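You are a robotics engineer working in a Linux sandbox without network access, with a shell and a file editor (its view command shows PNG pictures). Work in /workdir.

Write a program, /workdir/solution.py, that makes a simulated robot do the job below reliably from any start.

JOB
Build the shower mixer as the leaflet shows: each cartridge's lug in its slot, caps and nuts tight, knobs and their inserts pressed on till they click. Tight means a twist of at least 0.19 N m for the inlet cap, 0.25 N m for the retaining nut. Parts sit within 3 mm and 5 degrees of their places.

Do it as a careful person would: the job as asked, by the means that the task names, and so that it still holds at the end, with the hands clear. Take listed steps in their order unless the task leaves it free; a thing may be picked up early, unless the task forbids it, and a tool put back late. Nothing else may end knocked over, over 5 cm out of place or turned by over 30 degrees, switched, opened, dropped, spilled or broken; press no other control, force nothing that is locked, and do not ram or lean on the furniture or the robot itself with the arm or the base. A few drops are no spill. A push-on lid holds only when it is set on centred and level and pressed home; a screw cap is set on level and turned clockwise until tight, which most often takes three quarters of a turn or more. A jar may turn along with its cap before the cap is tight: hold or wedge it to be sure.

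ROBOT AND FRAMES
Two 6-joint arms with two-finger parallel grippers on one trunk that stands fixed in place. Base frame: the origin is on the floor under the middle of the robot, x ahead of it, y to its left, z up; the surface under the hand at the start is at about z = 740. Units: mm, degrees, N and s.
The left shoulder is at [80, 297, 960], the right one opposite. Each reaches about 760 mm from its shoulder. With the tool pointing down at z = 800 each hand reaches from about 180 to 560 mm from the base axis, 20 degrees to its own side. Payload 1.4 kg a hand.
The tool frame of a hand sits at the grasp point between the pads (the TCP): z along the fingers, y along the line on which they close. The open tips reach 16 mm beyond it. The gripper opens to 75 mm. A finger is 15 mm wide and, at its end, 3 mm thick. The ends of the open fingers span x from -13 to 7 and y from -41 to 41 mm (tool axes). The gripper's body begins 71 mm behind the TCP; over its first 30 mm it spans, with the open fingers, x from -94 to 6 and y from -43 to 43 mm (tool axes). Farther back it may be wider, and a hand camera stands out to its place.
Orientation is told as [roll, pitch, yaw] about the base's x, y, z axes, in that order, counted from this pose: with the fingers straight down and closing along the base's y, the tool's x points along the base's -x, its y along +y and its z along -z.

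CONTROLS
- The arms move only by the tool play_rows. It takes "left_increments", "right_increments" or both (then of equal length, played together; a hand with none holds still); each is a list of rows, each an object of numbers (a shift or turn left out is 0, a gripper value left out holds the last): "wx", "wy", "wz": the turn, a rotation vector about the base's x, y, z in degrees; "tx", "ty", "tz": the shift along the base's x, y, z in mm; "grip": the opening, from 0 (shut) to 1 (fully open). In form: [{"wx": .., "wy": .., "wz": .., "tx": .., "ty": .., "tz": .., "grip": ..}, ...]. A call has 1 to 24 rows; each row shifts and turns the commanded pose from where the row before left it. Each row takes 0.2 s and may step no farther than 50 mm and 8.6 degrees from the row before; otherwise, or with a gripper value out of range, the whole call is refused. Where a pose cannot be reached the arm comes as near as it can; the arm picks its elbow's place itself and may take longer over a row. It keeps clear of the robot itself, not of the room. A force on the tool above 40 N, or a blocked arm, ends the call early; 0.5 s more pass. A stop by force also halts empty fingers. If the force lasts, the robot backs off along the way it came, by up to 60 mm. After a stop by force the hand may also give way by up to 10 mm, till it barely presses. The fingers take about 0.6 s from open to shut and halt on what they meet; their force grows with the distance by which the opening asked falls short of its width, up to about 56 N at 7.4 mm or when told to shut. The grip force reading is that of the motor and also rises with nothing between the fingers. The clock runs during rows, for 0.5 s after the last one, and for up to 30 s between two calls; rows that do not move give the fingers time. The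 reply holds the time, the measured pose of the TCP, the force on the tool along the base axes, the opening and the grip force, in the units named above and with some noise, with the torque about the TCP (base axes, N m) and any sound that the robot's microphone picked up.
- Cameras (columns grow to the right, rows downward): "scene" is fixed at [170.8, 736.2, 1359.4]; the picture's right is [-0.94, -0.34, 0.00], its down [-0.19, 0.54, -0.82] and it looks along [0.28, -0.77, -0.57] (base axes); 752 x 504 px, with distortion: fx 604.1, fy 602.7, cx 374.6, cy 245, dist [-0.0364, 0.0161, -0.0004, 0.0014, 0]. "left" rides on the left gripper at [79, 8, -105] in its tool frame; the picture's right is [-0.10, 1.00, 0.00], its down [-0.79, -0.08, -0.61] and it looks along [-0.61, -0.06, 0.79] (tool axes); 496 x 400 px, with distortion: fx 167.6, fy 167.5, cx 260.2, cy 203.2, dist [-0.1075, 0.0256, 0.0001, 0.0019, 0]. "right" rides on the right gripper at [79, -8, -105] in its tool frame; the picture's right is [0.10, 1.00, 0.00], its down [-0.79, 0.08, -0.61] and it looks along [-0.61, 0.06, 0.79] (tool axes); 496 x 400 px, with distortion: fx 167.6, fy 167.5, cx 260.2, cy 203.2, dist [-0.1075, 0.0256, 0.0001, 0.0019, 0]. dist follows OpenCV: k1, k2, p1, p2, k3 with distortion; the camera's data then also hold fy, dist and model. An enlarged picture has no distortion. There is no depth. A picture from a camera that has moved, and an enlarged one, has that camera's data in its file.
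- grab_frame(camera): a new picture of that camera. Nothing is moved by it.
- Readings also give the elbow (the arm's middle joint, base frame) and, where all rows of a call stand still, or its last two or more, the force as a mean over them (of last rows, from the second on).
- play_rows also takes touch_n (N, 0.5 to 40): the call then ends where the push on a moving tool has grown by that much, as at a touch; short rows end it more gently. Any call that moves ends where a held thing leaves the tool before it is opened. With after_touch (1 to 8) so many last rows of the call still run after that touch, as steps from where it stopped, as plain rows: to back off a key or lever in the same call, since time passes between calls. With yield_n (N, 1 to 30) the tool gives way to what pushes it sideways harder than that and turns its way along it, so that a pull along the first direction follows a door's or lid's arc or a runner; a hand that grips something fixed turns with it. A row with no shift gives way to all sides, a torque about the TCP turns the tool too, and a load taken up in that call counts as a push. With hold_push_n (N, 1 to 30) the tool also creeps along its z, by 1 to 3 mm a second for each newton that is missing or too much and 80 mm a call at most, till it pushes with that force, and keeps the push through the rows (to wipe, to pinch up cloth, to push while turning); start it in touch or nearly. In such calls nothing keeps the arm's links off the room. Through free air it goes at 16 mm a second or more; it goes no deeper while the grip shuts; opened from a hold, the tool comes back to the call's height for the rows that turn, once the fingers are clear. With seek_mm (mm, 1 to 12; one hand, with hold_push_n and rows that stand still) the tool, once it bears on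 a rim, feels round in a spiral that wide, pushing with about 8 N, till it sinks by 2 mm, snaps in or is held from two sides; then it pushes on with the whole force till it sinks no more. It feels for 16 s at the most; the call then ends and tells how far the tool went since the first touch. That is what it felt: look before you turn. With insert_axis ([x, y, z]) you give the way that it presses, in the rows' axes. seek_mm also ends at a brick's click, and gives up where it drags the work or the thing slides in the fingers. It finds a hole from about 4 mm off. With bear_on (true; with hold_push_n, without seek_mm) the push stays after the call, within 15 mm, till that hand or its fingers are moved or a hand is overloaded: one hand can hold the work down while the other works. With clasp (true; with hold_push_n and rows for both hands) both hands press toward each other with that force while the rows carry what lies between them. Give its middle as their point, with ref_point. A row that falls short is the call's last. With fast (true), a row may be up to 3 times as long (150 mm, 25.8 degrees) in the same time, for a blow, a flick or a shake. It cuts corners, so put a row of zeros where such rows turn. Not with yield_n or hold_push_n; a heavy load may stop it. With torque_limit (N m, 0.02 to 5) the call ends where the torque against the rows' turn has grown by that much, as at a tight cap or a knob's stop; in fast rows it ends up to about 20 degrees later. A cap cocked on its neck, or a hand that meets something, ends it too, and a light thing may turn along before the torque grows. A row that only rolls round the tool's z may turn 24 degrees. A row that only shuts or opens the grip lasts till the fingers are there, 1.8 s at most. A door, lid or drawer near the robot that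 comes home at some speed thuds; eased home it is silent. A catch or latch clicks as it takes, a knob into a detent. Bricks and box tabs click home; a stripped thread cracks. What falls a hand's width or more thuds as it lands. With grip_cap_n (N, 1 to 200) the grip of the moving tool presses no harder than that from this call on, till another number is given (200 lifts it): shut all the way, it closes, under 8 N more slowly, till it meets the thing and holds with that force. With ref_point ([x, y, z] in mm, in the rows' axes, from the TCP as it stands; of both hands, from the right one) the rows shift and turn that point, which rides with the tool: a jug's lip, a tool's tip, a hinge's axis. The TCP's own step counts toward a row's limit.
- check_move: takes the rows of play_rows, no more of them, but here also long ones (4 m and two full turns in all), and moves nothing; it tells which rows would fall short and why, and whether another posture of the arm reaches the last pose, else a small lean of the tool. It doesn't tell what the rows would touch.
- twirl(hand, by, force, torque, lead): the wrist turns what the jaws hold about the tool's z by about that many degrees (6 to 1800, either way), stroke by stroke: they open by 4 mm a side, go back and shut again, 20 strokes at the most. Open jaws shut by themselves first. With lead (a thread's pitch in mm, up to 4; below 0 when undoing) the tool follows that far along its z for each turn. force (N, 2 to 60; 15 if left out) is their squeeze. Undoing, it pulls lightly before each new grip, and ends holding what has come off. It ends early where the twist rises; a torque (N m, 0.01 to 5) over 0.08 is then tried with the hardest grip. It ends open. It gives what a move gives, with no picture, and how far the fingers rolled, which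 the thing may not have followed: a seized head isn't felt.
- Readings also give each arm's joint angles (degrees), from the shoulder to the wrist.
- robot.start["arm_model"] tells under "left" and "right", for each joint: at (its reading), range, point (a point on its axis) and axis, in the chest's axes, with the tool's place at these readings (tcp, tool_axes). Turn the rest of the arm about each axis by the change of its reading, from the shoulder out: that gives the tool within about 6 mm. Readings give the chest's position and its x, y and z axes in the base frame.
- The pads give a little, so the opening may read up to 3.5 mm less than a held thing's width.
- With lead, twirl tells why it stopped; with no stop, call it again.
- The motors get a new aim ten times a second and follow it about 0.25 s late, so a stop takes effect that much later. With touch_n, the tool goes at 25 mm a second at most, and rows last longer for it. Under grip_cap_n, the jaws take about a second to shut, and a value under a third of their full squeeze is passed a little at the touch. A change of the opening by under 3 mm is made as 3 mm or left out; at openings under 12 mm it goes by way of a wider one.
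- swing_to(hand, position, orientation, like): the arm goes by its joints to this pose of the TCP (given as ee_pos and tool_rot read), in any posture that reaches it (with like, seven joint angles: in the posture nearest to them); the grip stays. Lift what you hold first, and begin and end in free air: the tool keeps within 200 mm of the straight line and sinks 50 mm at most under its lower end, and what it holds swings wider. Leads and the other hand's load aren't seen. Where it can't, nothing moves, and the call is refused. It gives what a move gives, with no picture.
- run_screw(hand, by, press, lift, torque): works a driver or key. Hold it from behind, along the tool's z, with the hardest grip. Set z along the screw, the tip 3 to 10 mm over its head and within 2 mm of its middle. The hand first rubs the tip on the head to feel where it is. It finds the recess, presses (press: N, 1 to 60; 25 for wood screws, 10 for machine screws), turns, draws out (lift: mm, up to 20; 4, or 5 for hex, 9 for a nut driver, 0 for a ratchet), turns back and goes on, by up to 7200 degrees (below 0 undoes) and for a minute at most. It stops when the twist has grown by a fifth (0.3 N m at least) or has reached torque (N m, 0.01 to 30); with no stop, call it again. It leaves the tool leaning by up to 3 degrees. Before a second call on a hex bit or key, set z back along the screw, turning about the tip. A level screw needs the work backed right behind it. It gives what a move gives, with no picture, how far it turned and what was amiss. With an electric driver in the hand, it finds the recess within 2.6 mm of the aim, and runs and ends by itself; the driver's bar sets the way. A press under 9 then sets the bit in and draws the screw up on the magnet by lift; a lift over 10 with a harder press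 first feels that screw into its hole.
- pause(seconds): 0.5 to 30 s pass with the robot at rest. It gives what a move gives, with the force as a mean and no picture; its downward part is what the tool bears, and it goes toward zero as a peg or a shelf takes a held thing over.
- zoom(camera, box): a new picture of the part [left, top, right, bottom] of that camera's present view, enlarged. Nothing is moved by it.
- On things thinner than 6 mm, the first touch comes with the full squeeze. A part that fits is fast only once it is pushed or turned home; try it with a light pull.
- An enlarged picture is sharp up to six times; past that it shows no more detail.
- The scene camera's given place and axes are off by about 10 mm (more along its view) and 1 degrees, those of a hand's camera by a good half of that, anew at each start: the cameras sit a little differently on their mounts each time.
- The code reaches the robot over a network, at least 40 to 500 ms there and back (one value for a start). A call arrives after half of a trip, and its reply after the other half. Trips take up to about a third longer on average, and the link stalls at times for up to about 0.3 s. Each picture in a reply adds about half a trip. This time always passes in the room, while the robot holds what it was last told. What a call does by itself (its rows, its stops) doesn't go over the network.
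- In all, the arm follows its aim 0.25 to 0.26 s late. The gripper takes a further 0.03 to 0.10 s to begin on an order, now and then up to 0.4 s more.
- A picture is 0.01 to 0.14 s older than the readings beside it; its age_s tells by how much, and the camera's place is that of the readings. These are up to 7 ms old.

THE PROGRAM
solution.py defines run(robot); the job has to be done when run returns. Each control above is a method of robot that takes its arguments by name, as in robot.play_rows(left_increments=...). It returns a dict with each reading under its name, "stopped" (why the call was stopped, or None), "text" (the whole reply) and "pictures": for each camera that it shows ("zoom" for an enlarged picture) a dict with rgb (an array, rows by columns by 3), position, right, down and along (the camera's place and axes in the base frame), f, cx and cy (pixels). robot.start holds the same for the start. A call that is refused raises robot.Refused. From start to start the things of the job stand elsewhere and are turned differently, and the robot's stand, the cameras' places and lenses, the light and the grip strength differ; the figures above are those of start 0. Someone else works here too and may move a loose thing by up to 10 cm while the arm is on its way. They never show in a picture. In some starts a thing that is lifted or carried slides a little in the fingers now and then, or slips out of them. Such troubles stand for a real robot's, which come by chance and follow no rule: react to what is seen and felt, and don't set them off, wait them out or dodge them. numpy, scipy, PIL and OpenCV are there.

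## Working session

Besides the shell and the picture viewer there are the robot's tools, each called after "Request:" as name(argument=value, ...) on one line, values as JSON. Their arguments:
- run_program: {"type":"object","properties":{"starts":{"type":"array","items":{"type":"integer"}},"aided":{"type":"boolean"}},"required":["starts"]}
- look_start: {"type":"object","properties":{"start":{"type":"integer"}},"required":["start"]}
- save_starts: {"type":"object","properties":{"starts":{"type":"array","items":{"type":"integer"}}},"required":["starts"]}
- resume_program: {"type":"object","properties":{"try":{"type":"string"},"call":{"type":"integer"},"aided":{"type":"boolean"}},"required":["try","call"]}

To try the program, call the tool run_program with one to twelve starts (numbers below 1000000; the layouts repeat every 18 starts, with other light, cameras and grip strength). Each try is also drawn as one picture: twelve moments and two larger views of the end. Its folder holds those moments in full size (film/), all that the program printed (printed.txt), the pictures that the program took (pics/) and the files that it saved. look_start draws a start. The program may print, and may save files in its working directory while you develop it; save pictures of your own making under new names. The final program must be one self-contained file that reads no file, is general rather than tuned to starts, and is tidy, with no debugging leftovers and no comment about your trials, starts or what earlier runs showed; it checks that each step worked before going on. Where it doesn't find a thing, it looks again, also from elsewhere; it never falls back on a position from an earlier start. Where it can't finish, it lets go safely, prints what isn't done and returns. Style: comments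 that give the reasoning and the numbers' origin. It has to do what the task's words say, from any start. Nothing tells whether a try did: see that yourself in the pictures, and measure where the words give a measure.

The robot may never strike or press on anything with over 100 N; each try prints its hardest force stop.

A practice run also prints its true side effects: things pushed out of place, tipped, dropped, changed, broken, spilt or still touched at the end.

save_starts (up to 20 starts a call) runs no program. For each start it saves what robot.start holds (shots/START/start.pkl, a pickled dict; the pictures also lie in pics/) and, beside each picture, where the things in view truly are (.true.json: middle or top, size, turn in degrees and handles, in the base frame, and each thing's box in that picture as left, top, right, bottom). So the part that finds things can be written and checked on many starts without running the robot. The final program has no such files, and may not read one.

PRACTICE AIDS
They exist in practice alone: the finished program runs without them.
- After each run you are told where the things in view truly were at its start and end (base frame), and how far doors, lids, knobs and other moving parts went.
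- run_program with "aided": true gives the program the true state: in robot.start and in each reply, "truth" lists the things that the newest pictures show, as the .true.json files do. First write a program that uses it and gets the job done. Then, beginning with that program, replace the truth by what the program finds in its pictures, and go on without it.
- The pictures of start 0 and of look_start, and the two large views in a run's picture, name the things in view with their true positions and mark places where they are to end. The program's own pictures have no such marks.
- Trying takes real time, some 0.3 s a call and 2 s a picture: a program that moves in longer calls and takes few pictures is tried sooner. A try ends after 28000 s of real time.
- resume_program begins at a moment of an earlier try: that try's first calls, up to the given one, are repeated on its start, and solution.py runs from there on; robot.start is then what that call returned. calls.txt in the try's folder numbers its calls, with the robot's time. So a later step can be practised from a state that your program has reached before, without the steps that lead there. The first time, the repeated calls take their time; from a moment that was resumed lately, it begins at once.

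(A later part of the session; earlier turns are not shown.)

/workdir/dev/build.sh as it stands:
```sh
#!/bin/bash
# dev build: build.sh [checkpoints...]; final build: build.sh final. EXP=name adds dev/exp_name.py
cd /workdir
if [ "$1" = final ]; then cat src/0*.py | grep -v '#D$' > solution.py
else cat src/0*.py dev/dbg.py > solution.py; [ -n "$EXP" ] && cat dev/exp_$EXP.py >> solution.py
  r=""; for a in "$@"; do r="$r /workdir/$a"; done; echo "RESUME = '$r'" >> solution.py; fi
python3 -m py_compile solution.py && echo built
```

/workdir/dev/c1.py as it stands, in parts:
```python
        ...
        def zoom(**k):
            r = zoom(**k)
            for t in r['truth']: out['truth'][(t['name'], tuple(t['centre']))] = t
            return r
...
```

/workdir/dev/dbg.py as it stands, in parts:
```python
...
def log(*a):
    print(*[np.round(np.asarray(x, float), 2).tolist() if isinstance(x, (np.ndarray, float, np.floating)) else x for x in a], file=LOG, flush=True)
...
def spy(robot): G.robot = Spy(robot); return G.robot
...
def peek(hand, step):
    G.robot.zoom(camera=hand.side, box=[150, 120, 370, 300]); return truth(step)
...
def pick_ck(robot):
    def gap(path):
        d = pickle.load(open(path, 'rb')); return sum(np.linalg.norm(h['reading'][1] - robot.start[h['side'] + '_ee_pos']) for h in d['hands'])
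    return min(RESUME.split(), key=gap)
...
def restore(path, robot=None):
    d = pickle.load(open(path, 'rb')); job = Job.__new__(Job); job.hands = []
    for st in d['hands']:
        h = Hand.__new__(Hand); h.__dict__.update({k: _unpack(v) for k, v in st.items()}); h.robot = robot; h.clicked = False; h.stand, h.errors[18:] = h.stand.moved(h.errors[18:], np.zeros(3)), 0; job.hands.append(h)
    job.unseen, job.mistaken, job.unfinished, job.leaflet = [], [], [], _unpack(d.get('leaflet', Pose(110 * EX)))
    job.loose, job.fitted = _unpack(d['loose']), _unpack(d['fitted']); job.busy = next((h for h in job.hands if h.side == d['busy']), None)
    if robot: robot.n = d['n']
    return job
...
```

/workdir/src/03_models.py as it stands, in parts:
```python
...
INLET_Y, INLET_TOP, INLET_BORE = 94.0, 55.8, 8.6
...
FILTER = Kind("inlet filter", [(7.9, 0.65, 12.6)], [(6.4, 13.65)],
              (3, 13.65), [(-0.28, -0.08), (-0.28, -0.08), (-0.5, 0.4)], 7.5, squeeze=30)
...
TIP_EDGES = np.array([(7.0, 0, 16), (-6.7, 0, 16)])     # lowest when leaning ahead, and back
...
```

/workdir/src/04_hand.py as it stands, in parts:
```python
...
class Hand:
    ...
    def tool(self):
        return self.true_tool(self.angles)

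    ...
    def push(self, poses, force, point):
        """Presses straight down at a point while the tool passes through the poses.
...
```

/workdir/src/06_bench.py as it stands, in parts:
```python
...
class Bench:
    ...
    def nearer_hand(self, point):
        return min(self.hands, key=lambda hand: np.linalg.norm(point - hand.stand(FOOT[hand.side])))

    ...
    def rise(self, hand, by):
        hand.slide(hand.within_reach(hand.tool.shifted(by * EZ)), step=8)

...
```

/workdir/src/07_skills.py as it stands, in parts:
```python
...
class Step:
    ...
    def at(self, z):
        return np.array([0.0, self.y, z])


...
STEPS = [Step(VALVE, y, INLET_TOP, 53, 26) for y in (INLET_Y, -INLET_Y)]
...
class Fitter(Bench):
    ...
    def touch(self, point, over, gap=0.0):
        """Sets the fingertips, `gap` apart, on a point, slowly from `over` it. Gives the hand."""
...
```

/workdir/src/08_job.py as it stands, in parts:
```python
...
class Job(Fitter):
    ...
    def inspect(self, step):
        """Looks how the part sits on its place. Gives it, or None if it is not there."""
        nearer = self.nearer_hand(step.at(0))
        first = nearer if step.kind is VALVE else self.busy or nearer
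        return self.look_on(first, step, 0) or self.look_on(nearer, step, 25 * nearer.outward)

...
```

```bash
cd /workdir; cat src/04_hand.py
```

```text
# ---------------------------------------------------------------------------------------------
# A hand: what its readings truly mean, and how to get it somewhere.
# ---------------------------------------------------------------------------------------------

FULL_WIDTH, FINGERTIP = 75.0, 16 * EZ
ROW_SHIFT, ROW_TURN, CALL_ROWS = 45.0, 8.0, 24      # a little inside play_rows' limits
ROW_KEYS = ("tx", "ty", "tz", "wx", "wy", "wz")
# Turned faster than this a row, a joint swings on for seconds, by far more than it reads.
JOINT_STEP = 5.0
# How far each joint trails its command through friction, in degrees.
JOINT_LAG = np.array([0.18, 0.9, 0.65, 0.45, 0.33, 0.3])
# The joints' stiffness in N m a degree (80 and 10 N m a radian), from their give under load.
STIFFNESS = np.radians([80, 80, 80, 10, 10, 10])
# The play in the joints, in degrees, and over how much joint travel it changes.
SLACK, SLACK_MEMORY = np.array([0.15, 0.2, 0.2, 0.3, 0.35, 0.35]), 15.0


class Trouble(Exception):
    """A step did not go as it should."""


class Hopeless(Exception):
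    """Nothing is left to try."""


def camera_of(picture):
    axes = np.array([picture["right"], picture["down"], picture["along"]]).T
    return Pose(picture["position"], Rotation.from_matrix(axes).as_matrix())


class Hand:
    """One arm with its gripper and camera.

    The readings are off by centimetres and degrees, so a Kalman filter learns their errors from
    every look at something known: an offset, a sag under gravity and a slack for each joint,
    and where the robot stands in the body's frame. `tool` and all goals are in that frame.
    """

    def __init__(self, robot, side):
        self.robot, self.side = robot, side
        self.outward = 1 if side == "left" else -1
        self.lens, self.wood = robot.start["pictures"][side], np.zeros(3)
        self._read(robot.start)
        self.command = self.reading
        self.load, self.held = None, None       # the part in the fingers, and its pose in the tool
        self.taken, self.first_held = None, None    # the tool's axes and that pose, when it took it
        self.clicked = False                    # whether a click was heard since this was cleared
        self.given_mount = self.mount = self.reading.inverse() @ camera_of(self.lens)
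        ranges = np.array(robot.start["arm_model"][side]["range"])[[0, 1, 3, 4, 5, 6]]
        self.limits = ranges - 90.0 * (np.arange(6) == 4)[:, None]
        self.stand = Pose((0, 0, -740))     # the base frame in the body's frame
        self.errors = np.zeros(24)
        self.slack_at = self.angles
        self.doubt = self.first_doubt()

    def first_doubt(self):
        """Each joint may be off by degrees, but together they move the fingertips by only 7 mm."""
        information = np.diag(1 / np.r_[[3.0] * 6, [0.6] * 6, SLACK, 25, 25, 3, 0.4, 0.4, 4] ** 2)
        for p, yaw, lean in (((350, 300, 950), 0, 0), ((550, 100, 800), -30, 30)):
            pose = Pose(p * np.array([1, self.outward, 1]), tool_axes(self.outward * yaw, lean))
            q = arm_angles(self.side, pose)
            slopes = np.array([self.true_tool(q, e / 100).p - self.true_tool(q).p
                               for e in np.eye(24)[:12]]) * 100
            information[:12, :12] += slopes @ slopes.T / 7.0 ** 2
        return np.linalg.inv(information)

    def _read(self, reply):
        side = self.side
        turn = Rotation.from_euler("xyz", reply[side + "_tool_rot"], degrees=True).as_matrix()
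        self.reading = Pose(reply[side + "_ee_pos"], turn @ TOOL_DOWN)
        self.width = reply[side + "_width"]
        self.force = np.array(reply[side + "_wrist_force"])
        self.torque = np.array(reply[side + "_torque"])

    def _call(self, control, **arguments):
        try:
            reply = getattr(self.robot, control)(**arguments)
        except self.robot.Refused as refusal:
            self.command = self.reading
            raise Trouble(f"the robot refused a call ({refusal})") from refusal
        self.clicked |= bool(re.search("heard.*(snap|click)", reply["text"]))
        return reply

    @property
    def angles(self):
        return arm_angles(self.side, self.reading)

    @property
    def lag(self):
        """How far each joint's command is ahead of its reading."""
        return arm_angles(self.side, self.command) - self.angles

    # From readings to the truth and back.

    def _slack_kept(self, q):
        return np.exp(-np.abs(q - self.slack_at).max() / SLACK_MEMORY)

    def true_tool(self, q, errors=None):
        offset, sag, slack, stand = (self.errors if errors is None else errors).reshape(4, 6)
        points, axes, tool = arm_chain(self.side, q)
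        # Rough weights in N (upper arm, forearm, wrist, hand) and how many joints carry each.
        loads = [((points[1] + points[2]) / 2, 10, 2), ((points[2] + points[3]) / 2, 10, 3),
                 (points[3], 4, 4), (points[4], 4, 5), (points[4] + 70 * tool.R[:, 2], 7, 6)]
        torque = np.zeros(6)
        for centre, weight, joints in loads:
            arm, axis = (centre - points[:joints]) / 1000, axes[:joints]
            torque[:joints] += weight * (arm[:, 0] * axis[:, 1] - arm[:, 1] * axis[:, 0])
        tool = arm_chain(self.side, q + offset + sag * torque + slack * self._slack_kept(q))[2]
        return (self.stand @ tool).moved(stand, np.zeros(3))

    @property
    def tool(self):
        return self.true_tool(self.angles)

    def angles_for(self, goal):
        """The joint readings at which the tool truly is at the goal."""
        to_base = self.stand.inverse()
        reading = wanted = to_base @ goal
        for _ in range(3):
            q = arm_angles(self.side, reading)
            reading = arm_chain(self.side, q)[2] @ (to_base @ self.true_tool(q)).inverse() @ wanted
        return arm_angles(self.side, reading)

    def reaches(self, q, bend=24.0):
        """Whether the joints have room to correct there. A straighter elbow is hard to steer."""
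        return (q[2] > ELBOW_STRAIGHT + bend
                and np.all((q > self.limits[:, 0] + 5) & (q < self.limits[:, 1] - 5)))

    def inward(self, point):
        """The level direction from a point toward the arm's foot."""
        return unit((self.stand(FOOT[self.side]) - point) * (1, 1, 0))

    def heading(self, point):
        """The tool's yaw at which it reaches straight out to a point."""
        x, y, _ = -self.inward(point)
        return np.degrees(np.arctan2(y, x))

    def within_reach(self, pose):
        """The pose, drawn toward the arm's foot as far as is needed to reach it."""
        for _ in range(100):
            if self.angles_for(pose)[2] > ELBOW_STRAIGHT + 22:
                break
            pose = pose.shifted(4 * self.inward(pose.p))
        return pose

    def carrying(self, foot, yaw):
        """The tool's pose at which what it holds stands upright there."""
        return upright(foot, yaw) @ self.held.inverse()

    @property
    def load_pose(self):
        return self.tool @ self.held

    @property
    def swung(self):
        """By how much what is held has tipped in the fingers since it was taken."""
        return tilt_of(self.first_held.inverse() @ self.held)

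    # Looking.

    def _zoom(self, local):
        """An enlarged picture that just holds these points, given in the camera's frame."""
        lens = self.lens
        flat = local[:, :2] / np.maximum(local[:, 2], 0.5 * np.abs(local[:, :2]).max(1))[:, None]
        r2 = (flat * flat).sum(1, keepdims=True)
        uv = lens["f"] * flat * (1 + lens["dist"][0] * r2 + lens["dist"][1] * r2 * r2)
        uv += (lens["cx"], lens["cy"])
        size = np.array(lens["rgb"].shape[1::-1])
        half = size / 2 * np.clip((np.ptp(uv, axis=0) / size).max(), 1 / 6, 1)
        middle = np.clip((uv.min(0) + uv.max(0)) / 2, half, size - half)
        box = [int(round(v)) for v in np.r_[middle - half, middle + half]]
        data = self._call("zoom", camera=self.side, box=box)["pictures"]["zoom"]
        self.reading = camera_of(data) @ self.given_mount.inverse()
        fingers = Shape().add(gripper_shape(self.width), self.mount.inverse(), edges=False)
        return Picture(data, self.tool @ self.mount, fingers, self.wood)

    def look(self, points):
        """A picture of these points, with its camera placed in the body's frame."""
        return self._zoom((self.tool @ self.mount).inverse()(points))

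    def view_from(self, tool):
        """A blank picture with the camera's whole view from a pose, to judge what would show."""
        fingers = Shape().add(gripper_shape(self.width), self.mount.inverse(), edges=False)
        return Picture(self.lens, tool @ self.mount, fingers)

    def find_camera(self):
        """Finds how the camera sits on the gripper, from the outline of the fingers."""
        self.mount, covariance = self.given_mount, spread_of(7, 0.7)
        for width, reach in ((FULL_WIDTH, 62), (24.0, 34)):
            self.open(width)
            tips = corners_of((-10, -reach, -5), (20, reach, 30))
            picture = self._zoom(self.mount.inverse()(tips))
            picture.camera, picture.fingers = self.mount, Shape()
            fit = Fit([picture], gripper_shape(self.width), Pose(), covariance, self.mount.p)
            fit.search(5 if width == FULL_WIDTH else 1).refine((8, 5, 3, 2, 1.2))
            self.mount = fit.pose.inverse() @ self.mount
            covariance = np.linalg.inv(fit.prior + fit.information) + spread_of(0.3, 0.1)
        self.open(FULL_WIDTH)
        log('camera', fit.support, self.given_mount.twist_to(self.mount))  #D
        return fit.support

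    def sight(self, picture, shape, pose, pivot, own=0.0, tries=1, cover=None):
        """Fits a shape to a picture taken from where the hand is.

        `own` is the covariance of the shape's pose about the pivot; the camera's is added to it.
        """
        q = self.angles
        kept = np.ones(24)
        kept[12:18] = self._slack_kept(q)
        self.errors, self.doubt = self.errors * kept, self.doubt * np.outer(kept, kept)
        self.doubt[12:18, 12:18] += np.diag(SLACK ** 2 * (1 - kept[12:18] ** 2))
        self.slack_at = q
        # An error of the hand shows as the opposite twist of what it sees.
        tool, at = self.true_tool(q), Pose(pivot)
        others = [self.true_tool(q, self.errors + e / 100) for e in np.eye(24)]
        slopes = 100 * np.array([at.twist_to(tool @ other.inverse() @ at) for other in others]).T
        # Blur and highlights make a shape look turned, the more so from afar.
        distance = np.linalg.norm(at.p - picture.camera.p)
        blur = spread_of(distance / 700, distance / 600)
        fit = Fit([picture], shape, pose, slopes @ self.doubt @ slopes.T + own + blur, at.p, cover)
        fit.gain = self.doubt @ slopes.T @ fit.prior
        return fit.search(tries).refine((7, 4, 2.5, 1.6, 1.1) if tries > 1 else (4, 2.5, 1.6, 1.1))

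    def learn(self, fit):
        """Takes the hand's share out of a fit's twist. Gives the shape's pose."""
        before = self.tool
        left = np.linalg.inv(fit.prior + fit.information)
        self.errors = self.errors + fit.gain @ fit.twist
        self.stand, self.errors[18:] = self.stand.moved(self.errors[18:], np.zeros(3)), 0
        self.doubt = self.doubt - fit.gain @ (fit.covariance - left) @ fit.gain.T
        change = self.tool @ before.inverse()
        for picture in fit.pictures:
            picture.camera = change @ picture.camera
        return change @ fit.pose

    # Moving.

    def play(self, commands=(), rest=0, **options):
        """Plays commanded base-frame poses, then rows that stand still. Gives why it stopped."""
        rows = []
        for command in commands:
            twist = self.command.twist_to(command)
            count = int(max(np.linalg.norm(twist[:3]) / ROW_SHIFT,
                            np.linalg.norm(twist[3:]) / ROW_TURN)) + 1
            rows += [dict(zip(ROW_KEYS, map(float, twist / count)))] * count
            self.command = command
        return self.play_rows(rows + [{}] * rest, **options)

    def play_rows(self, rows, **options):
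        for first in range(0, len(rows), CALL_ROWS):
            increments = {self.side + "_increments": rows[first:first + CALL_ROWS]}
            reply = self._call("play_rows", **increments, **options)
            self.reply = reply  #D
            self._read(reply)
            if reply["stopped"]:
                log('  STOP', self.side, reply["stopped"], self.force, self.torque)  #D
                self.command = self.reading
                return reply["stopped"]
        return None

    def play_angles(self, path, rest=0, **options):
        return self.play([arm_chain(self.side, q)[2] for q in path], rest, **options)

    def take_up_sag(self, lag):
        """In free air: counts what lies between reading and command, beyond this lag, as sag.

        Rows are increments, so shifting the command that is kept here cancels the sag.
        """
        self.command = arm_chain(self.side, self.angles + lag)[2]

    def open(self, width, **options):
        self.play_rows([{"grip": float(np.clip(width / FULL_WIDTH, 0, 1))}], **options)

    def shut(self, kind):
        """Grips. The pads give a little, so the opening reads up to 3.5 mm less than the part."""
        self.play_rows([{"grip": 0.0}], grip_cap_n=kind.squeeze)
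        return -5 < self.width - kind.width < 3

    def route(self, goals):
        """The tool's poses on a way through the goals that sweeps round the arm's foot."""
        foot = self.stand(FOOT[self.side])
        poses, here = [], self.tool
        for goal in goals:
            a, b = here.p - foot, goal.p - foot
            sweep = wrap(np.degrees(np.arctan2(b[1], b[0]) - np.arctan2(a[1], a[0])))
            twist = here.twist_to(goal.moved(np.r_[0, 0, 0, 0, 0, -sweep], foot))
            whole = here.twist_to(goal)
            count = int(max(np.linalg.norm(whole[:3]) / 38, np.linalg.norm(whole[3:]) / 7)) + 1
            if np.linalg.norm(twist[3:]) > 60:  # the shortest turn might pass the wrist's limits
                path = np.linspace(self.angles_for(here), self.angles_for(goal), count + 1)
                poses += [self.true_tool(q) for q in path[1:]]
            else:
                poses += [here.moved(share * twist).moved(np.r_[0, 0, 0, 0, 0, share * sweep], foot)
                          for share in np.arange(1, count + 1) / count]
            here = goal
        return poses

    def go(self, *goals):
        """Moves through free air, to within about a centimetre."""
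        corners, path = [self.angles] + [self.angles_for(pose) for pose in self.route(goals)], []
        for a, b in zip(corners, corners[1:]):
            path += list(np.linspace(a, b, int(np.abs(b - a).max() / JOINT_STEP) + 2)[1:])
        lag = np.zeros(6)
        for change in np.diff([corners[0], *path], axis=0):
            lag = np.clip(lag + change, -JOINT_LAG, JOINT_LAG)
        if self.play_angles(path, rest=2):
            raise Trouble(f"the {self.side} arm was stopped on its way")
        self.take_up_sag(lag)

    def rates(self, tip):
        """How a point of the tool moves for a degree of each joint."""
        q, here = self.angles, self.tool(tip)
        return 10 * np.array([self.true_tool(q + e / 10)(tip) - here for e in np.eye(6)])

    def inch(self, change):
        """Turns joints by small angles in free air, rather too little than too far.

        A joint first has to cross its friction; one that has stuck is wound up further. The
        others are unwound, or the jerk would shake them loose.
        """
        q, lag, way = self.angles, self.lag, np.sign(change)
        wound = way * np.maximum(way * lag, 0.8 * JOINT_LAG)
        ahead = np.where(way, wound + 0.85 * change, 0.3 * lag)
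        rows = int(np.abs(ahead - lag).max() / 2) + 2
        stopped = self.play_angles(q + np.linspace(lag, ahead, rows)[1:], rest=1)
        if stopped or np.linalg.norm(self.force) > 15:      # friction alone reads up to 5 N
            self.command = self.reading
            raise Trouble(f"something is in the way of the {self.side} hand")
        moved = (self.angles - q) * way > 0.4
        self.take_up_sag(np.where(moved, (self.lag + way * JOINT_LAG) / 2, self.lag))

    def steer(self, goal, within=(0.8, 0.8, 1.2), tip=FINGERTIP, line=EZ):
        """Corrects by the readings till a point of the tool lies on a line through its goal.

        `within` are the errors allowed along the arm's reach, across it and in height. The big
        joints slip in jerks of a millimetre or two, so the last of the error is left to the
        wrist, at the cost of a degree of tilt.
        """
        inward, line = self.inward(goal(tip)), line / line[2]
        for tries in range(20):
            within = np.array(within) * (1.1 if tries > 5 else 1)
            miss, rates = goal(tip) - self.tool(tip), self.rates(tip)
            askew = np.linalg.norm(self.tool.twist_to(goal)[3:])
            off = np.abs(np.linalg.solve(np.c_[inward, np.cross(EZ, inward), line], miss)) > within
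            if not off.any() and askew < 2:
                log('   steered', tries, miss, askew)  #D
                return
            pitch, swing, left = np.linalg.solve(np.c_[rates[3], rates[4], line], miss)
            wrist = np.array([0, 0, 0, pitch * off[0], swing * off[1], 0])
            if off[:2].any() and abs(left if off[0] else miss[2]) < within[2] \
                    and np.abs(wrist).max() < 1 and askew < 1.8:
                self.inch(wrist)
            elif askew < 1.2:
                arm = np.linalg.solve(rates[:3].T, miss)
                worthwhile = np.abs(arm) * np.linalg.norm(rates[:3], axis=1) > 0.9
                self.inch(np.r_[arm * worthwhile, 0, 0, 0])
            else:
                self.inch(self.angles_for(goal) - self.angles)
        log('   UNSTEERED', miss, askew)  #D
        if np.linalg.norm(goal(tip) - self.tool(tip)) > 8:
            raise Trouble(f"the {self.side} arm does not get where it is sent")

    def sweep(self, tip, down, path):
        """Lowers a point of the tool, then drags it about with a push of a few newtons.

        The shoulder alone lowers it, so on an arc that friction cannot bend. The wrist, which is
        soft and gives way where it is held, carries it along the path: (outward, aside, down).
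        """
        rates, inward = self.rates(tip), self.inward(self.tool(tip))
        start = self.angles + 0.3 * self.lag
        start[1] = self.angles[1] + JOINT_LAG[1]
        lowered = start + np.eye(6)[1] * down / -rates[1][2]
        dragged = np.tile(lowered, (len(path), 1))
        dragged[:, [1, 3, 4]] += np.linalg.solve(
            rates[[1, 3, 4]].T, np.c_[-inward, np.cross(inward, EZ), -EZ] @ np.transpose(path)).T
        self.play_angles([*np.linspace(start, lowered, int(down / 2.5) + 2), *dragged], rest=1)

    def follow(self, poses, **options):
        """Moves through close poses, each joint's command running ahead by its lag."""
        path = np.array([self.angles_for(pose) for pose in poses])
        ways = np.diff(path, axis=0) * min(len(path) - 1, 5)
        return self.play_angles(path[1:] + JOINT_LAG * np.clip(ways / 0.2, -1, 1), **options)

    def slide(self, goal, step=4.0, **options):
        """Moves straight and slowly."""
        here = self.tool
        twist = here.twist_to(goal)
        count = int(max(np.linalg.norm(twist[:3]) / step, np.linalg.norm(twist[3:]) / 7)) + 1
        return self.follow([here.moved(twist * k / count) for k in range(count + 1)], **options)

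    def push(self, poses, force, point):
        """Presses straight down at a point while the tool passes through the poses.

        A command far below would slide the soft arm sideways. Instead each joint is wound up by
        just the torque that this force and its friction ask of it. The force is taken off again
        within the call, since an arm that ends a call short of its command counts as blocked.
        """
        rise, fall = np.linspace(0, force, 7)[1:], np.linspace(force, 0, 5)[1:]
        poses = [poses[0]] * len(rise) + list(poses) + [poses[-1]] * len(fall)
        forces = np.r_[rise, [force] * (len(poses) - len(rise) - len(fall)), fall]
        path = []
        for pose, newtons in zip(poses, forces):
            q = self.angles_for(pose)
            points, axes, tool = arm_chain(self.side, q)
            to_base = tool @ pose.inverse()
            moments = np.cross((to_base(point) - points) / 1000, -newtons * to_base.R[:, 2])
            windup = (axes * moments).sum(1) / STIFFNESS
            path.append(q + windup + np.clip(windup, -JOINT_LAG, JOINT_LAG))
        return self.play_angles(path, rest=1)
```

```bash
cd /workdir; tail -5 runs/073_start43/calls.txt; sed -n 95,104p src/03_models.py; cat > dev/exp_level.py <<'EOF'

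def dev_run(robot):
    robot = spy(robot); job = restore(pick_ck(robot), robot)
    try:
        step = STEPS[3]; kind = FILTER
        part = job.fitted.pop()
        for force in (3, 6):
            point = step.at(step.seat + kind.height)
            hand = job.touch(step.at(INLET_TOP), 6)
            log('touched', hand.tool(TIP_EDGES[0]) - step.at(INLET_TOP), hand.force, peek(hand, step))
            hand.push([hand.tool] * 3, force, point)
            log('pushed', force, hand.tool(TIP_EDGES[0]) - step.at(INLET_TOP), hand.force, peek(hand, step))
            job.rise(hand, 30)
            log('risen', peek(hand, step))
        job.inspect(step)
    except Exception:
        import traceback; log('END', traceback.format_exc())
EOF
EXP=level dev/build.sh runs/073_start43/ck4.pkl; grep -n "TIP_EDGES =" -B3 -A3 src/*.py
```

```text
225 323.8 s play_rows
226 324.6 s play_rows
227 325.6 s play_rows
228 327.2 s play_rows
229 327.2 s zoom

# The thin plastic of valve and filter gets about half of the full squeeze.
VALVE = Kind("check valve", [(8.05, 0.9, 14.3)], [(5.55, 15), (8.1, 4.05), (8.1, 5.55)],
             (3, 15), [(-1.2, -0.5), (0.07, 0.55), (-0.4, 0.4)], 8, squeeze=30)
FILTER = Kind("inlet filter", [(7.9, 0.65, 12.6)], [(6.4, 13.65)],
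              (3, 13.65), [(-0.28, -0.08), (-0.28, -0.08), (-0.5, 0.4)], 7.5, squeeze=30)
CAP = Kind("inlet cap", [(14.7, 0, 19.25)], [(14.7, 6.75), (11.4, 0)], (8, 19.25), BRASS, 7)
THERMOSTAT = Kind("thermostatic cartridge", [(13, 0, 37.5), (7.8, 37.5, 42), (4.9, 42, 80)],
                  [(13, 3.1), (13, 5), (13, 24), (13, 26)], (13, 31), BRASS, 50)
DIVERTER = Kind("diverter cartridge", [(13, 0, 26), (7.6, 26, 30.5), (4.9, 30.5, 68)],
built
src/03_models.py-143-FINGER = np.array([(6.85, 20.6, -42.7), (7, 7.5, -11.3), (7, 2.7, 16), (7, -0.1, 16),
src/03_models.py-144-                   (-6.7, -0.1, 16), (-45.6, 1.7, -30), (-6.7, 2.7, 16), (7, 0, -71),
src/03_models.py-145-                   (7, 31, -60), (-87, 0, -52), (-87, 31, -52)])
src/03_models.py:146:TIP_EDGES = np.array([(7.0, 0, 16), (-6.7, 0, 16)])     # lowest when leaning ahead, and back
src/03_models.py-147-FINGER_EDGES = np.array([(0, 1), (1, 2), (2, 6), (6, 5), (1, 5), (0, 5), (0, 8), (3, 4), (4, 5),
src/03_models.py-148-                         (5, 9), (5, 10), (9, 10), (8, 10), (3, 7)])
src/03_models.py-149-
```

Request:
resume_program(try="073_start43", call=229, aided=true)

```text
start 43: the program ran to its end; ended at 357 s after 26 calls; force stops 0; side effects: none; picture: runs/075_start43/film.png
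truly, at the start (base frame, mm): check valve middle [307.0, 104.0, 748.0], turned 169.0 degrees; inlet filter middle [267.0, -23.0, 747.0], turned -123.0 degrees; check valve middle [491.0, 198.0, 748.0], turned 50.0 degrees; inlet filter middle [589.0, -147.0, 747.0], turned 56.0 degrees; thermostatic cartridge middle [388.0, 207.0, 780.0], turned -49.0 degrees; trim sleeve middle [317.0, 200.0, 761.0], turned -169.0 degrees; diverter cartridge middle [423.0, -130.0, 774.0], turned -119.0 degrees; trim sleeve middle [360.0, -318.0, 761.0], turned -3.0 degrees; temperature stop ring middle [470.0, 142.0, 745.0], turned 33.0 degrees; face plate middle [392.0, 40.0, 744.0], turned -92.0 degrees; inlet cap middle [541.0, -189.0, 750.0], turned 109.0 degrees; inlet cap middle [354.0, -124.0, 750.0], turned 120.0 degrees; retaining nut middle [661.0, 276.0, 746.0], turned 89.0 degrees; temperature knob middle [573.0, 227.0, 756.0], turned 154.0 degrees; knob insert middle [454.0, 249.0, 748.0], turned -106.0 degrees; retaining nut middle [406.0, -195.0, 746.0], turned 169.0 degrees
truly, at the end (base frame, mm): inlet filter middle [520.0, 84.0, 789.0], turned -68.0 degrees; inlet filter middle [520.0, -104.0, 789.0], turned 94.0 degrees; thermostatic cartridge middle [388.0, 207.0, 780.0], turned -49.0 degrees; trim sleeve middle [317.0, 200.0, 761.0], turned -169.0 degrees; diverter cartridge middle [423.0, -130.0, 774.0], turned -119.0 degrees; trim sleeve middle [360.0, -318.0, 761.0], turned -3.0 degrees; temperature stop ring middle [470.0, 142.0, 745.0], turned 33.0 degrees; face plate middle [392.0, 40.0, 744.0], turned -92.0 degrees; inlet cap middle [541.0, -189.0, 750.0], turned 109.0 degrees; inlet cap middle [354.0, -124.0, 750.0], turned 120.0 degrees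; retaining nut middle [661.0, 276.0, 746.0], turned 89.0 degrees; temperature knob middle [573.0, 227.0, 756.0], turned 154.0 degrees; knob insert middle [454.0, 249.0, 748.0], turned -106.0 degrees; retaining nut middle [406.0, -195.0, 746.0], turned 169.0 degrees; flow knob middle [598.0, -278.0, 753.0], turned 160.0 degrees; knob insert middle [588.0, -212.0, 748.0], turned -89.0 degrees
```

```bash
cd /workdir; grep -a -v -E "^ +\[s|steered" runs/075_start43/log.txt | cut -c1-200
```

```text
 fix right 0.68 1380 [-0.13, -1.3, -0.41, 0.06, 0.37, -0.13]
touched [-0.66, -0.18, 1.86] [-1.0, -1.0, 5.9] T [520, 84, 42.0]/-68.0/2 [520, -104, 41.0]/94.0/6
pushed 3 [-0.6, -0.16, 2.63] [-0.4, -0.1, 0.5] T [520, 84, 42.0]/-68.0/2 [520, -104, 41.0]/94.0/6
risen T [520, 84, 42.0]/-68.0/2 [520, -104, 41.0]/94.0/6
 fix right 0.67 1370 [-1.11, 1.62, -0.07, 0.08, 0.3, 0.2]
touched [0.58, -1.3, 2.68] [2.2, -0.1, 1.9] T [520, 84, 42.0]/-68.0/2 [520, -104, 41.0]/94.0/6
pushed 6 [0.96, -2.92, 2.28] [-1.4, -0.2, 3.1] T [520, 84, 42.0]/-68.0/2 [520, -104, 41.0]/94.0/5
risen T [520, 84, 42.0]/-68.0/2 [520, -104, 41.0]/94.0/5
 fix right 0.65 1386 [0.2, -0.05, 0.36, 0.15, 0.03, 0.0]
 depth 0.56 [0.0, -94.0, 42.5] T [520, 84, 42.0]/-68.0/2 [520, -104, 41.0]/94.0/5
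```

```bash
cd /workdir; for r in runs/0[4-7]*_start*; do [ -f $r/log.txt ] || continue; l=$(awk '/=== STEP 3 /,/=== STEP 4 /' $r/log.txt | grep -a -E "^ depth|=== STEP 4" | tail -2 | grep -a -o -E "T \[.*|call [0-9]+" | tr '\n' ' '); [ -n "$l" ] && echo "$l" | grep -q "T \[" && echo "$r $l $(ls $r/ck4.pkl 2>/dev/null)"; done
```

```text
runs/045_start0 T [570, 134, 40.0]/28.0/8 [570, -54, 41.0]/-34.0/3 call 330  runs/045_start0/ck4.pkl
runs/045_start1 T [520, -104, 41.0]/-175.0/8 [520, 83, 41.0]/133.0/0 T [520, -104, 41.0]/-175.0/8 [520, 83, 41.0]/133.0/0  
runs/054_start0 T [570, 134, 41.0]/52.0/1 [570, -54, 41.0]/-15.0/0 call 249  runs/054_start0/ck4.pkl
runs/054_start1 T [520, -104, 41.0]/-165.0/0 [520, 84, 41.0]/65.0/0 call 387  runs/054_start1/ck4.pkl
runs/054_start2 T [570, 134, 41.0]/45.0/0 [570, -54, 41.0]/-106.0/180 call 288  runs/054_start2/ck4.pkl
runs/054_start3 T [570, -54, 41.0]/110.0/0 [569, 133, 41.0]/-82.0/1 call 254  runs/054_start3/ck4.pkl
runs/054_start4 T [571, 134, 41.0]/-48.0/0 [570, -54, 41.0]/-167.0/0 call 206  runs/054_start4/ck4.pkl
runs/054_start5 T [570, -154, 41.0]/36.0/5 [570, 34, 41.0]/-172.0/1 call 311  runs/054_start5/ck4.pkl
runs/055_start13 T [570, 134, 41.0]/-18.0/0 [570, -54, 41.0]/-24.0/0 call 238  runs/055_start13/ck4.pkl
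runs/055_start14 T [520, -153, 26.0]/-71.0/0 [521, 34, 41.0]/112.0/1 T [520, -153, 26.0]/-71.0/0 [521, 34, 41.0]/112.0/1  
runs/055_start15 T [520, -4, 41.0]/131.0/0 [520, 185, 41.0]/82.0/0 call 251  runs/055_start15/ck4.pkl
runs/055_start16 T [520, 83, 41.0]/-111.0/0 [520, -104, 42.0]/5.0/4 call 338  runs/055_start16/ck4.pkl
runs/055_start17 T [520, 84, 41.0]/-137.0/0 [520, -104, 41.0]/-52.0/1 call 282  runs/055_start17/ck4.pkl
runs/055_start6 T [519, -4, 41.0]/169.0/0 call 212  runs/055_start6/ck4.pkl
runs/055_start7 T [520, 84, 41.0]/-70.0/0 [520, -104, 41.0]/69.0/0 call 214  runs/055_start7/ck4.pkl
runs/055_start9 T [520, -104, 42.0]/-83.0/1 [520, 84, 41.0]/69.0/0 call 215  runs/055_start9/ck4.pkl
runs/073_start43 T [520, 84, 42.0]/-68.0/2 [520, -104, 41.0]/94.0/6  runs/073_start43/ck4.pkl
```

```bash
cd /workdir; cat > dev/exp_level.py <<'EOF'

def dev_run(robot):
    robot = spy(robot); job = restore(pick_ck(robot), robot)
    try:
        step = STEPS[3]; kind = FILTER
        part = job.fitted.pop()
        hand = job.nearer_hand(step.at(0))
        inward = hand.inward(step.at(0))
        for out in (3.5, -3.5):
            point = step.at(INLET_TOP) - out * inward
            hand = job.touch(point, 6, 4)
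            log('touched', hand.width, hand.tool(TIP_EDGES[0]) - point, hand.force, peek(hand, step))
            hand.push([hand.tool] * 4, 4, point)
            log('pushed', out, hand.tool(TIP_EDGES[0]) - point, hand.force, peek(hand, step))
            job.rise(hand, 12)
            log('risen', peek(hand, step))
        job.inspect(step)
    except Exception:
        import traceback; log('END', traceback.format_exc())
EOF
EXP=level dev/build.sh runs/073_start43/ck4.pkl; grep -n "def rise" -A12 src/06_bench.py;  grep -n "def travel" -A40 src/06_bench.py
```

```text
built
105:    def rise(self, hand, by):
106-        hand.slide(hand.within_reach(hand.tool.shifted(by * EZ)), step=8)
107-
108-    # Looking.
109-
110-    def fix(self, hand, points=WHOLE_BODY, cover=None):
111-        """Corrects the hand's errors by a look at the mixer. Gives the picture."""
112-        doubt = hand.doubt
113-        for tries, more_doubt in ((1, 0), (3, 0.05), (5, 0.5)):
114-            points = points if tries == 1 else WHOLE_BODY
115-            hand.doubt = hand.doubt + more_doubt * hand.first_doubt()
116-            picture = hand.look(points)
117-            fit = hand.sight(picture, self.mixer(), Pose(), points.mean(0), 0.0, tries, cover)
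84:    def travel(self, hand, goal):
85-        """Goes straight up, across at the least height that clears everything, and down."""
86-        self.use(hand)
87-        balls, start = hand_balls(hand.width), hand.tool
88-        obstacles = self.obstacles().add(shape_of(self.unfinished))
89-        if hand.load:
90-            points = hand.held(hand.load.kind.hull)
91-            balls = np.vstack([balls, np.c_[points, np.zeros(len(points))]])
92-
93-        def raised(pose, height):
94-            lowest = (pose(balls[:, :3])[:, 2] - balls[:, 3]).min()
95-            return hand.within_reach(pose.shifted(max(0, height - lowest) * EZ))
96-
97-        for height in range(CRUISE, 260, 15):
98-            goals = [raised(start, height), raised(goal, height)]
99-            way = hand.route(goals)[len(hand.route(goals[:1])) - 1:]
100-            way += [a.moved(a.twist_to(b) / 2) for a, b in zip(way, way[1:])]
101-            if min(room_for(balls, pose, obstacles) for pose in way) > 12:
102-                break
103-        hand.go(*goals, goal)
104-
105-    def rise(self, hand, by):
106-        hand.slide(hand.within_reach(hand.tool.shifted(by * EZ)), step=8)
107-
108-    # Looking.
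109-
110-    def fix(self, hand, points=WHOLE_BODY, cover=None):
111-        """Corrects the hand's errors by a look at the mixer. Gives the picture."""
112-        doubt = hand.doubt
113-        for tries, more_doubt in ((1, 0), (3, 0.05), (5, 0.5)):
114-            points = points if tries == 1 else WHOLE_BODY
115-            hand.doubt = hand.doubt + more_doubt * hand.first_doubt()
116-            picture = hand.look(points)
117-            fit = hand.sight(picture, self.mixer(), Pose(), points.mean(0), 0.0, tries, cover)
118-            log(' fix', hand.side, fit.support, fit.count, fit.twist)  #D
119-            if fit.support > SURE and fit.count > 100:
120-                hand.learn(fit)
121-                return picture
122-            snap(picture, [(self.mixer(), fit.pose)], 'POOR FIX')  #D
123-        hand.doubt = doubt
124-        raise Trouble("the mixer was not seen where it should be")
```

Request:
resume_program(try="073_start43", call=229, aided=true)

```text
start 43: the program ran to its end; ended at 359 s after 29 calls; force stops 0; side effects: none; picture: runs/076_start43/film.png
truly, at the start (base frame, mm): check valve middle [307.0, 104.0, 748.0], turned 169.0 degrees; inlet filter middle [267.0, -23.0, 747.0], turned -123.0 degrees; check valve middle [491.0, 198.0, 748.0], turned 50.0 degrees; inlet filter middle [589.0, -147.0, 747.0], turned 56.0 degrees; thermostatic cartridge middle [388.0, 207.0, 780.0], turned -49.0 degrees; trim sleeve middle [317.0, 200.0, 761.0], turned -169.0 degrees; diverter cartridge middle [423.0, -130.0, 774.0], turned -119.0 degrees; trim sleeve middle [360.0, -318.0, 761.0], turned -3.0 degrees; temperature stop ring middle [470.0, 142.0, 745.0], turned 33.0 degrees; face plate middle [392.0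, 40.0, 744.0], turned -92.0 degrees; inlet cap middle [541.0, -189.0, 750.0], turned 109.0 degrees; inlet cap middle [354.0, -124.0, 750.0], turned 120.0 degrees; retaining nut middle [661.0, 276.0, 746.0], turned 89.0 degrees; temperature knob middle [573.0, 227.0, 756.0], turned 154.0 degrees; knob insert middle [454.0, 249.0, 748.0], turned -106.0 degrees; retaining nut middle [406.0, -195.0, 746.0], turned 169.0 degrees
truly, at the end (base frame, mm): inlet filter middle [520.0, 84.0, 789.0], turned -68.0 degrees; inlet filter middle [521.0, -104.0, 788.0], turned 94.0 degrees; thermostatic cartridge middle [388.0, 207.0, 780.0], turned -49.0 degrees; trim sleeve middle [317.0, 200.0, 761.0], turned -169.0 degrees; diverter cartridge middle [423.0, -130.0, 774.0], turned -119.0 degrees; trim sleeve middle [360.0, -318.0, 761.0], turned -3.0 degrees; temperature stop ring middle [470.0, 142.0, 745.0], turned 33.0 degrees; face plate middle [392.0, 40.0, 744.0], turned -92.0 degrees; inlet cap middle [541.0, -189.0, 750.0], turned 109.0 degrees; inlet cap middle [354.0, -124.0, 750.0], turned 120.0 degrees; retaining nut middle [661.0, 276.0, 746.0], turned 89.0 degrees; temperature knob middle [573.0, 227.0, 756.0], turned 154.0 degrees; knob insert middle [454.0, 249.0, 748.0], turned -106.0 degrees; retaining nut middle [406.0, -195.0, 746.0], turned 169.0 degrees; flow knob middle [598.0, -278.0, 753.0], turned 160.0 degrees; knob insert middle [588.0, -212.0, 748.0], turned -89.0 degrees
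```

```bash
cd /workdir; grep -a -v -E "^ +\[s|steered" runs/076_start43/log.txt | cut -c1-200
```

```text
 fix right 0.68 1393 [-0.23, -1.32, -0.35, 0.11, 0.44, -0.12]
touched 4.0 [0.31, 0.78, 2.07] [0.5, -0.7, 5.1] T [520, 84, 42.0]/-68.0/2 [521, -104, 41.0]/94.0/5
pushed 3.5 [0.04, 1.94, 2.88] [1.5, -0.4, 0.1] T [520, 84, 42.0]/-68.0/2 [521, -104, 41.0]/94.0/4
risen T [520, 84, 42.0]/-68.0/2 [521, -104, 41.0]/94.0/4
 fix right 0.67 1375 [-0.07, -0.12, 0.29, 0.07, 0.19, 0.01]
touched 4.0 [-1.4, -0.3, 2.47] [2.2, 0.4, 0.4] T [520, 84, 42.0]/-68.0/2 [521, -104, 41.0]/94.0/4
pushed -3.5 [-1.59, -0.02, 2.28] [0.2, -0.1, 0.9] T [520, 84, 42.0]/-68.0/2 [521, -104, 41.0]/94.0/4
risen T [520, 84, 42.0]/-68.0/2 [521, -104, 41.0]/94.0/4
 fix right 0.65 1371 [-0.21, 1.04, -0.19, 0.14, 0.09, 0.13]
 depth 0.56 [0.0, -94.0, 42.5] T [520, 84, 42.0]/-68.0/2 [521, -104, 41.0]/94.0/4
```

```bash
cd /workdir; grep -a -h "tip push" runs/06[5-9]*/log.txt runs/07*/log.txt | cut -c1-90 | head -20; ls runs/076_start43/pics | tail -12; sed -n 139,176p src/03_models.py
```

```text
 tip push 22 [-0.21, 2.66, 0.9] [-0.1, 0.7, 1.2] True T 
 tip push 22 [-0.96, 0.23, 0.48] [-0.9, -1.9, 3.1] True T 
 tip push 22 [0.75, 1.41, 2.82] [-0.5, 0.0, 3.6] False T 
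 tip push 28 [0.15, 0.06, 1.7] [-1.0, 0.8, 7.4] False T 
 tip push 33 [-0.16, -0.05, 0.55] [-0.1, 2.0, 8.2] False T 
 tip push 37 [-0.16, -0.25, 1.08] [-1.8, 0.7, 3.7] False T 
 tip push 22 [1.44, -0.64, 0.94] [-2.2, -0.7, 0.2] True T 
 tip push 22 [-0.35, -1.78, 1.49] [-0.9, 0.5, 0.3] True T 
276_zoom.json
276_zoom.png
279_zoom.json
279_zoom.png
288_zoom.json
288_zoom.png
290_zoom.json
290_zoom.png
292_zoom.json
292_zoom.png
295_zoom.json
295_zoom.png
    _kind.falls[1].patch, _kind.falls[1].colour = _kind.patch, _kind.colour

# A finger, in the tool's frame but with y counted outward from its pad. The first six corners
# make the outline that its camera sees.
FINGER = np.array([(6.85, 20.6, -42.7), (7, 7.5, -11.3), (7, 2.7, 16), (7, -0.1, 16),
                   (-6.7, -0.1, 16), (-45.6, 1.7, -30), (-6.7, 2.7, 16), (7, 0, -71),
                   (7, 31, -60), (-87, 0, -52), (-87, 31, -52)])
TIP_EDGES = np.array([(7.0, 0, 16), (-6.7, 0, 16)])     # lowest when leaning ahead, and back
FINGER_EDGES = np.array([(0, 1), (1, 2), (2, 6), (6, 5), (1, 5), (0, 5), (0, 8), (3, 4), (4, 5),
                         (5, 9), (5, 10), (9, 10), (8, 10), (3, 7)])


def gripper_shape(width):
    """The gripper, opened to `width`, in the tool's frame."""
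    gripper = Shape().box((-94, -60, -200), (12, 60, -62), edges=False)
    for side in (1, -1):
        corners = (FINGER + EY * width / 2) * (1, side, 1)
        gripper.block(corners[1:8]).block(corners[[0, 1, 5, 7, 8, 9, 10]])
        gripper.lines += list(zip(corners[:5], corners[1:6]))
    return gripper


def hand_balls(width):
    """The hand as balls (x, y, z, radius) in the tool's frame, to keep it clear of things.

    The camera's count 5 mm larger than they are, since its place on the hand is less sure.
    """
    finger = np.array([a + share * (b - a)
                       for a, b in FINGER[FINGER_EDGES]
                       for share in np.arange(5) / 5]) + EY * width / 2
    balls = [np.c_[finger * (1, side, 1), np.zeros(len(finger))] for side in (1, -1)]
    balls += [(x, y, -86, 19) for x in (-76, -44, -12) for y in (-26, 0, 26)]
    balls += [(-43, 0, -125, 33), (-43, 0, -170, 45), (-43, 0, -220, 50)]
    balls += [(-93, -42, -167, 35), (-108, 0, -167, 35), (-93, 42, -167, 35)]   # the wrist's motor
    balls += [(10, 0, -128, 14), (35, 0, -124, 14), (60, 0, -120, 16), (86, 0, -114, 27)]
    return np.vstack(balls)
```

```bash
cd /workdir; ls runs/076_start43/pics/*.png | head -20; python3 - <<'EOF'
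import cv2, glob, numpy as np
fs=sorted(glob.glob('runs/076_start43/pics/*zoom.png'))
print(fs)
ims=[cv2.rotate(cv2.imread(f),cv2.ROTATE_180) for f in fs[-9:]]
ims=[cv2.resize(i,(496,400)) for i in ims]
while len(ims)<9: ims.append(ims[0]*0)
cv2.imwrite('tmp/m.png',np.vstack([np.hstack(ims[i:i+3]) for i in (0,3,6)]))
EOF
```

```text
runs/076_start43/pics/265_zoom.png
runs/076_start43/pics/268_zoom.png
runs/076_start43/pics/272_zoom.png
runs/076_start43/pics/274_zoom.png
runs/076_start43/pics/276_zoom.png
runs/076_start43/pics/279_zoom.png
runs/076_start43/pics/288_zoom.png
runs/076_start43/pics/290_zoom.png
runs/076_start43/pics/292_zoom.png
runs/076_start43/pics/295_zoom.png
['runs/076_start43/pics/265_zoom.png', 'runs/076_start43/pics/268_zoom.png', 'runs/076_start43/pics/272_zoom.png', 'runs/076_start43/pics/274_zoom.png', 'runs/076_start43/pics/276_zoom.png', 'runs/076_start43/pics/279_zoom.png', 'runs/076_start43/pics/288_zoom.png', 'runs/076_start43/pics/290_zoom.png', 'runs/076_start43/pics/292_zoom.png', 'runs/076_start43/pics/295_zoom.png']
```

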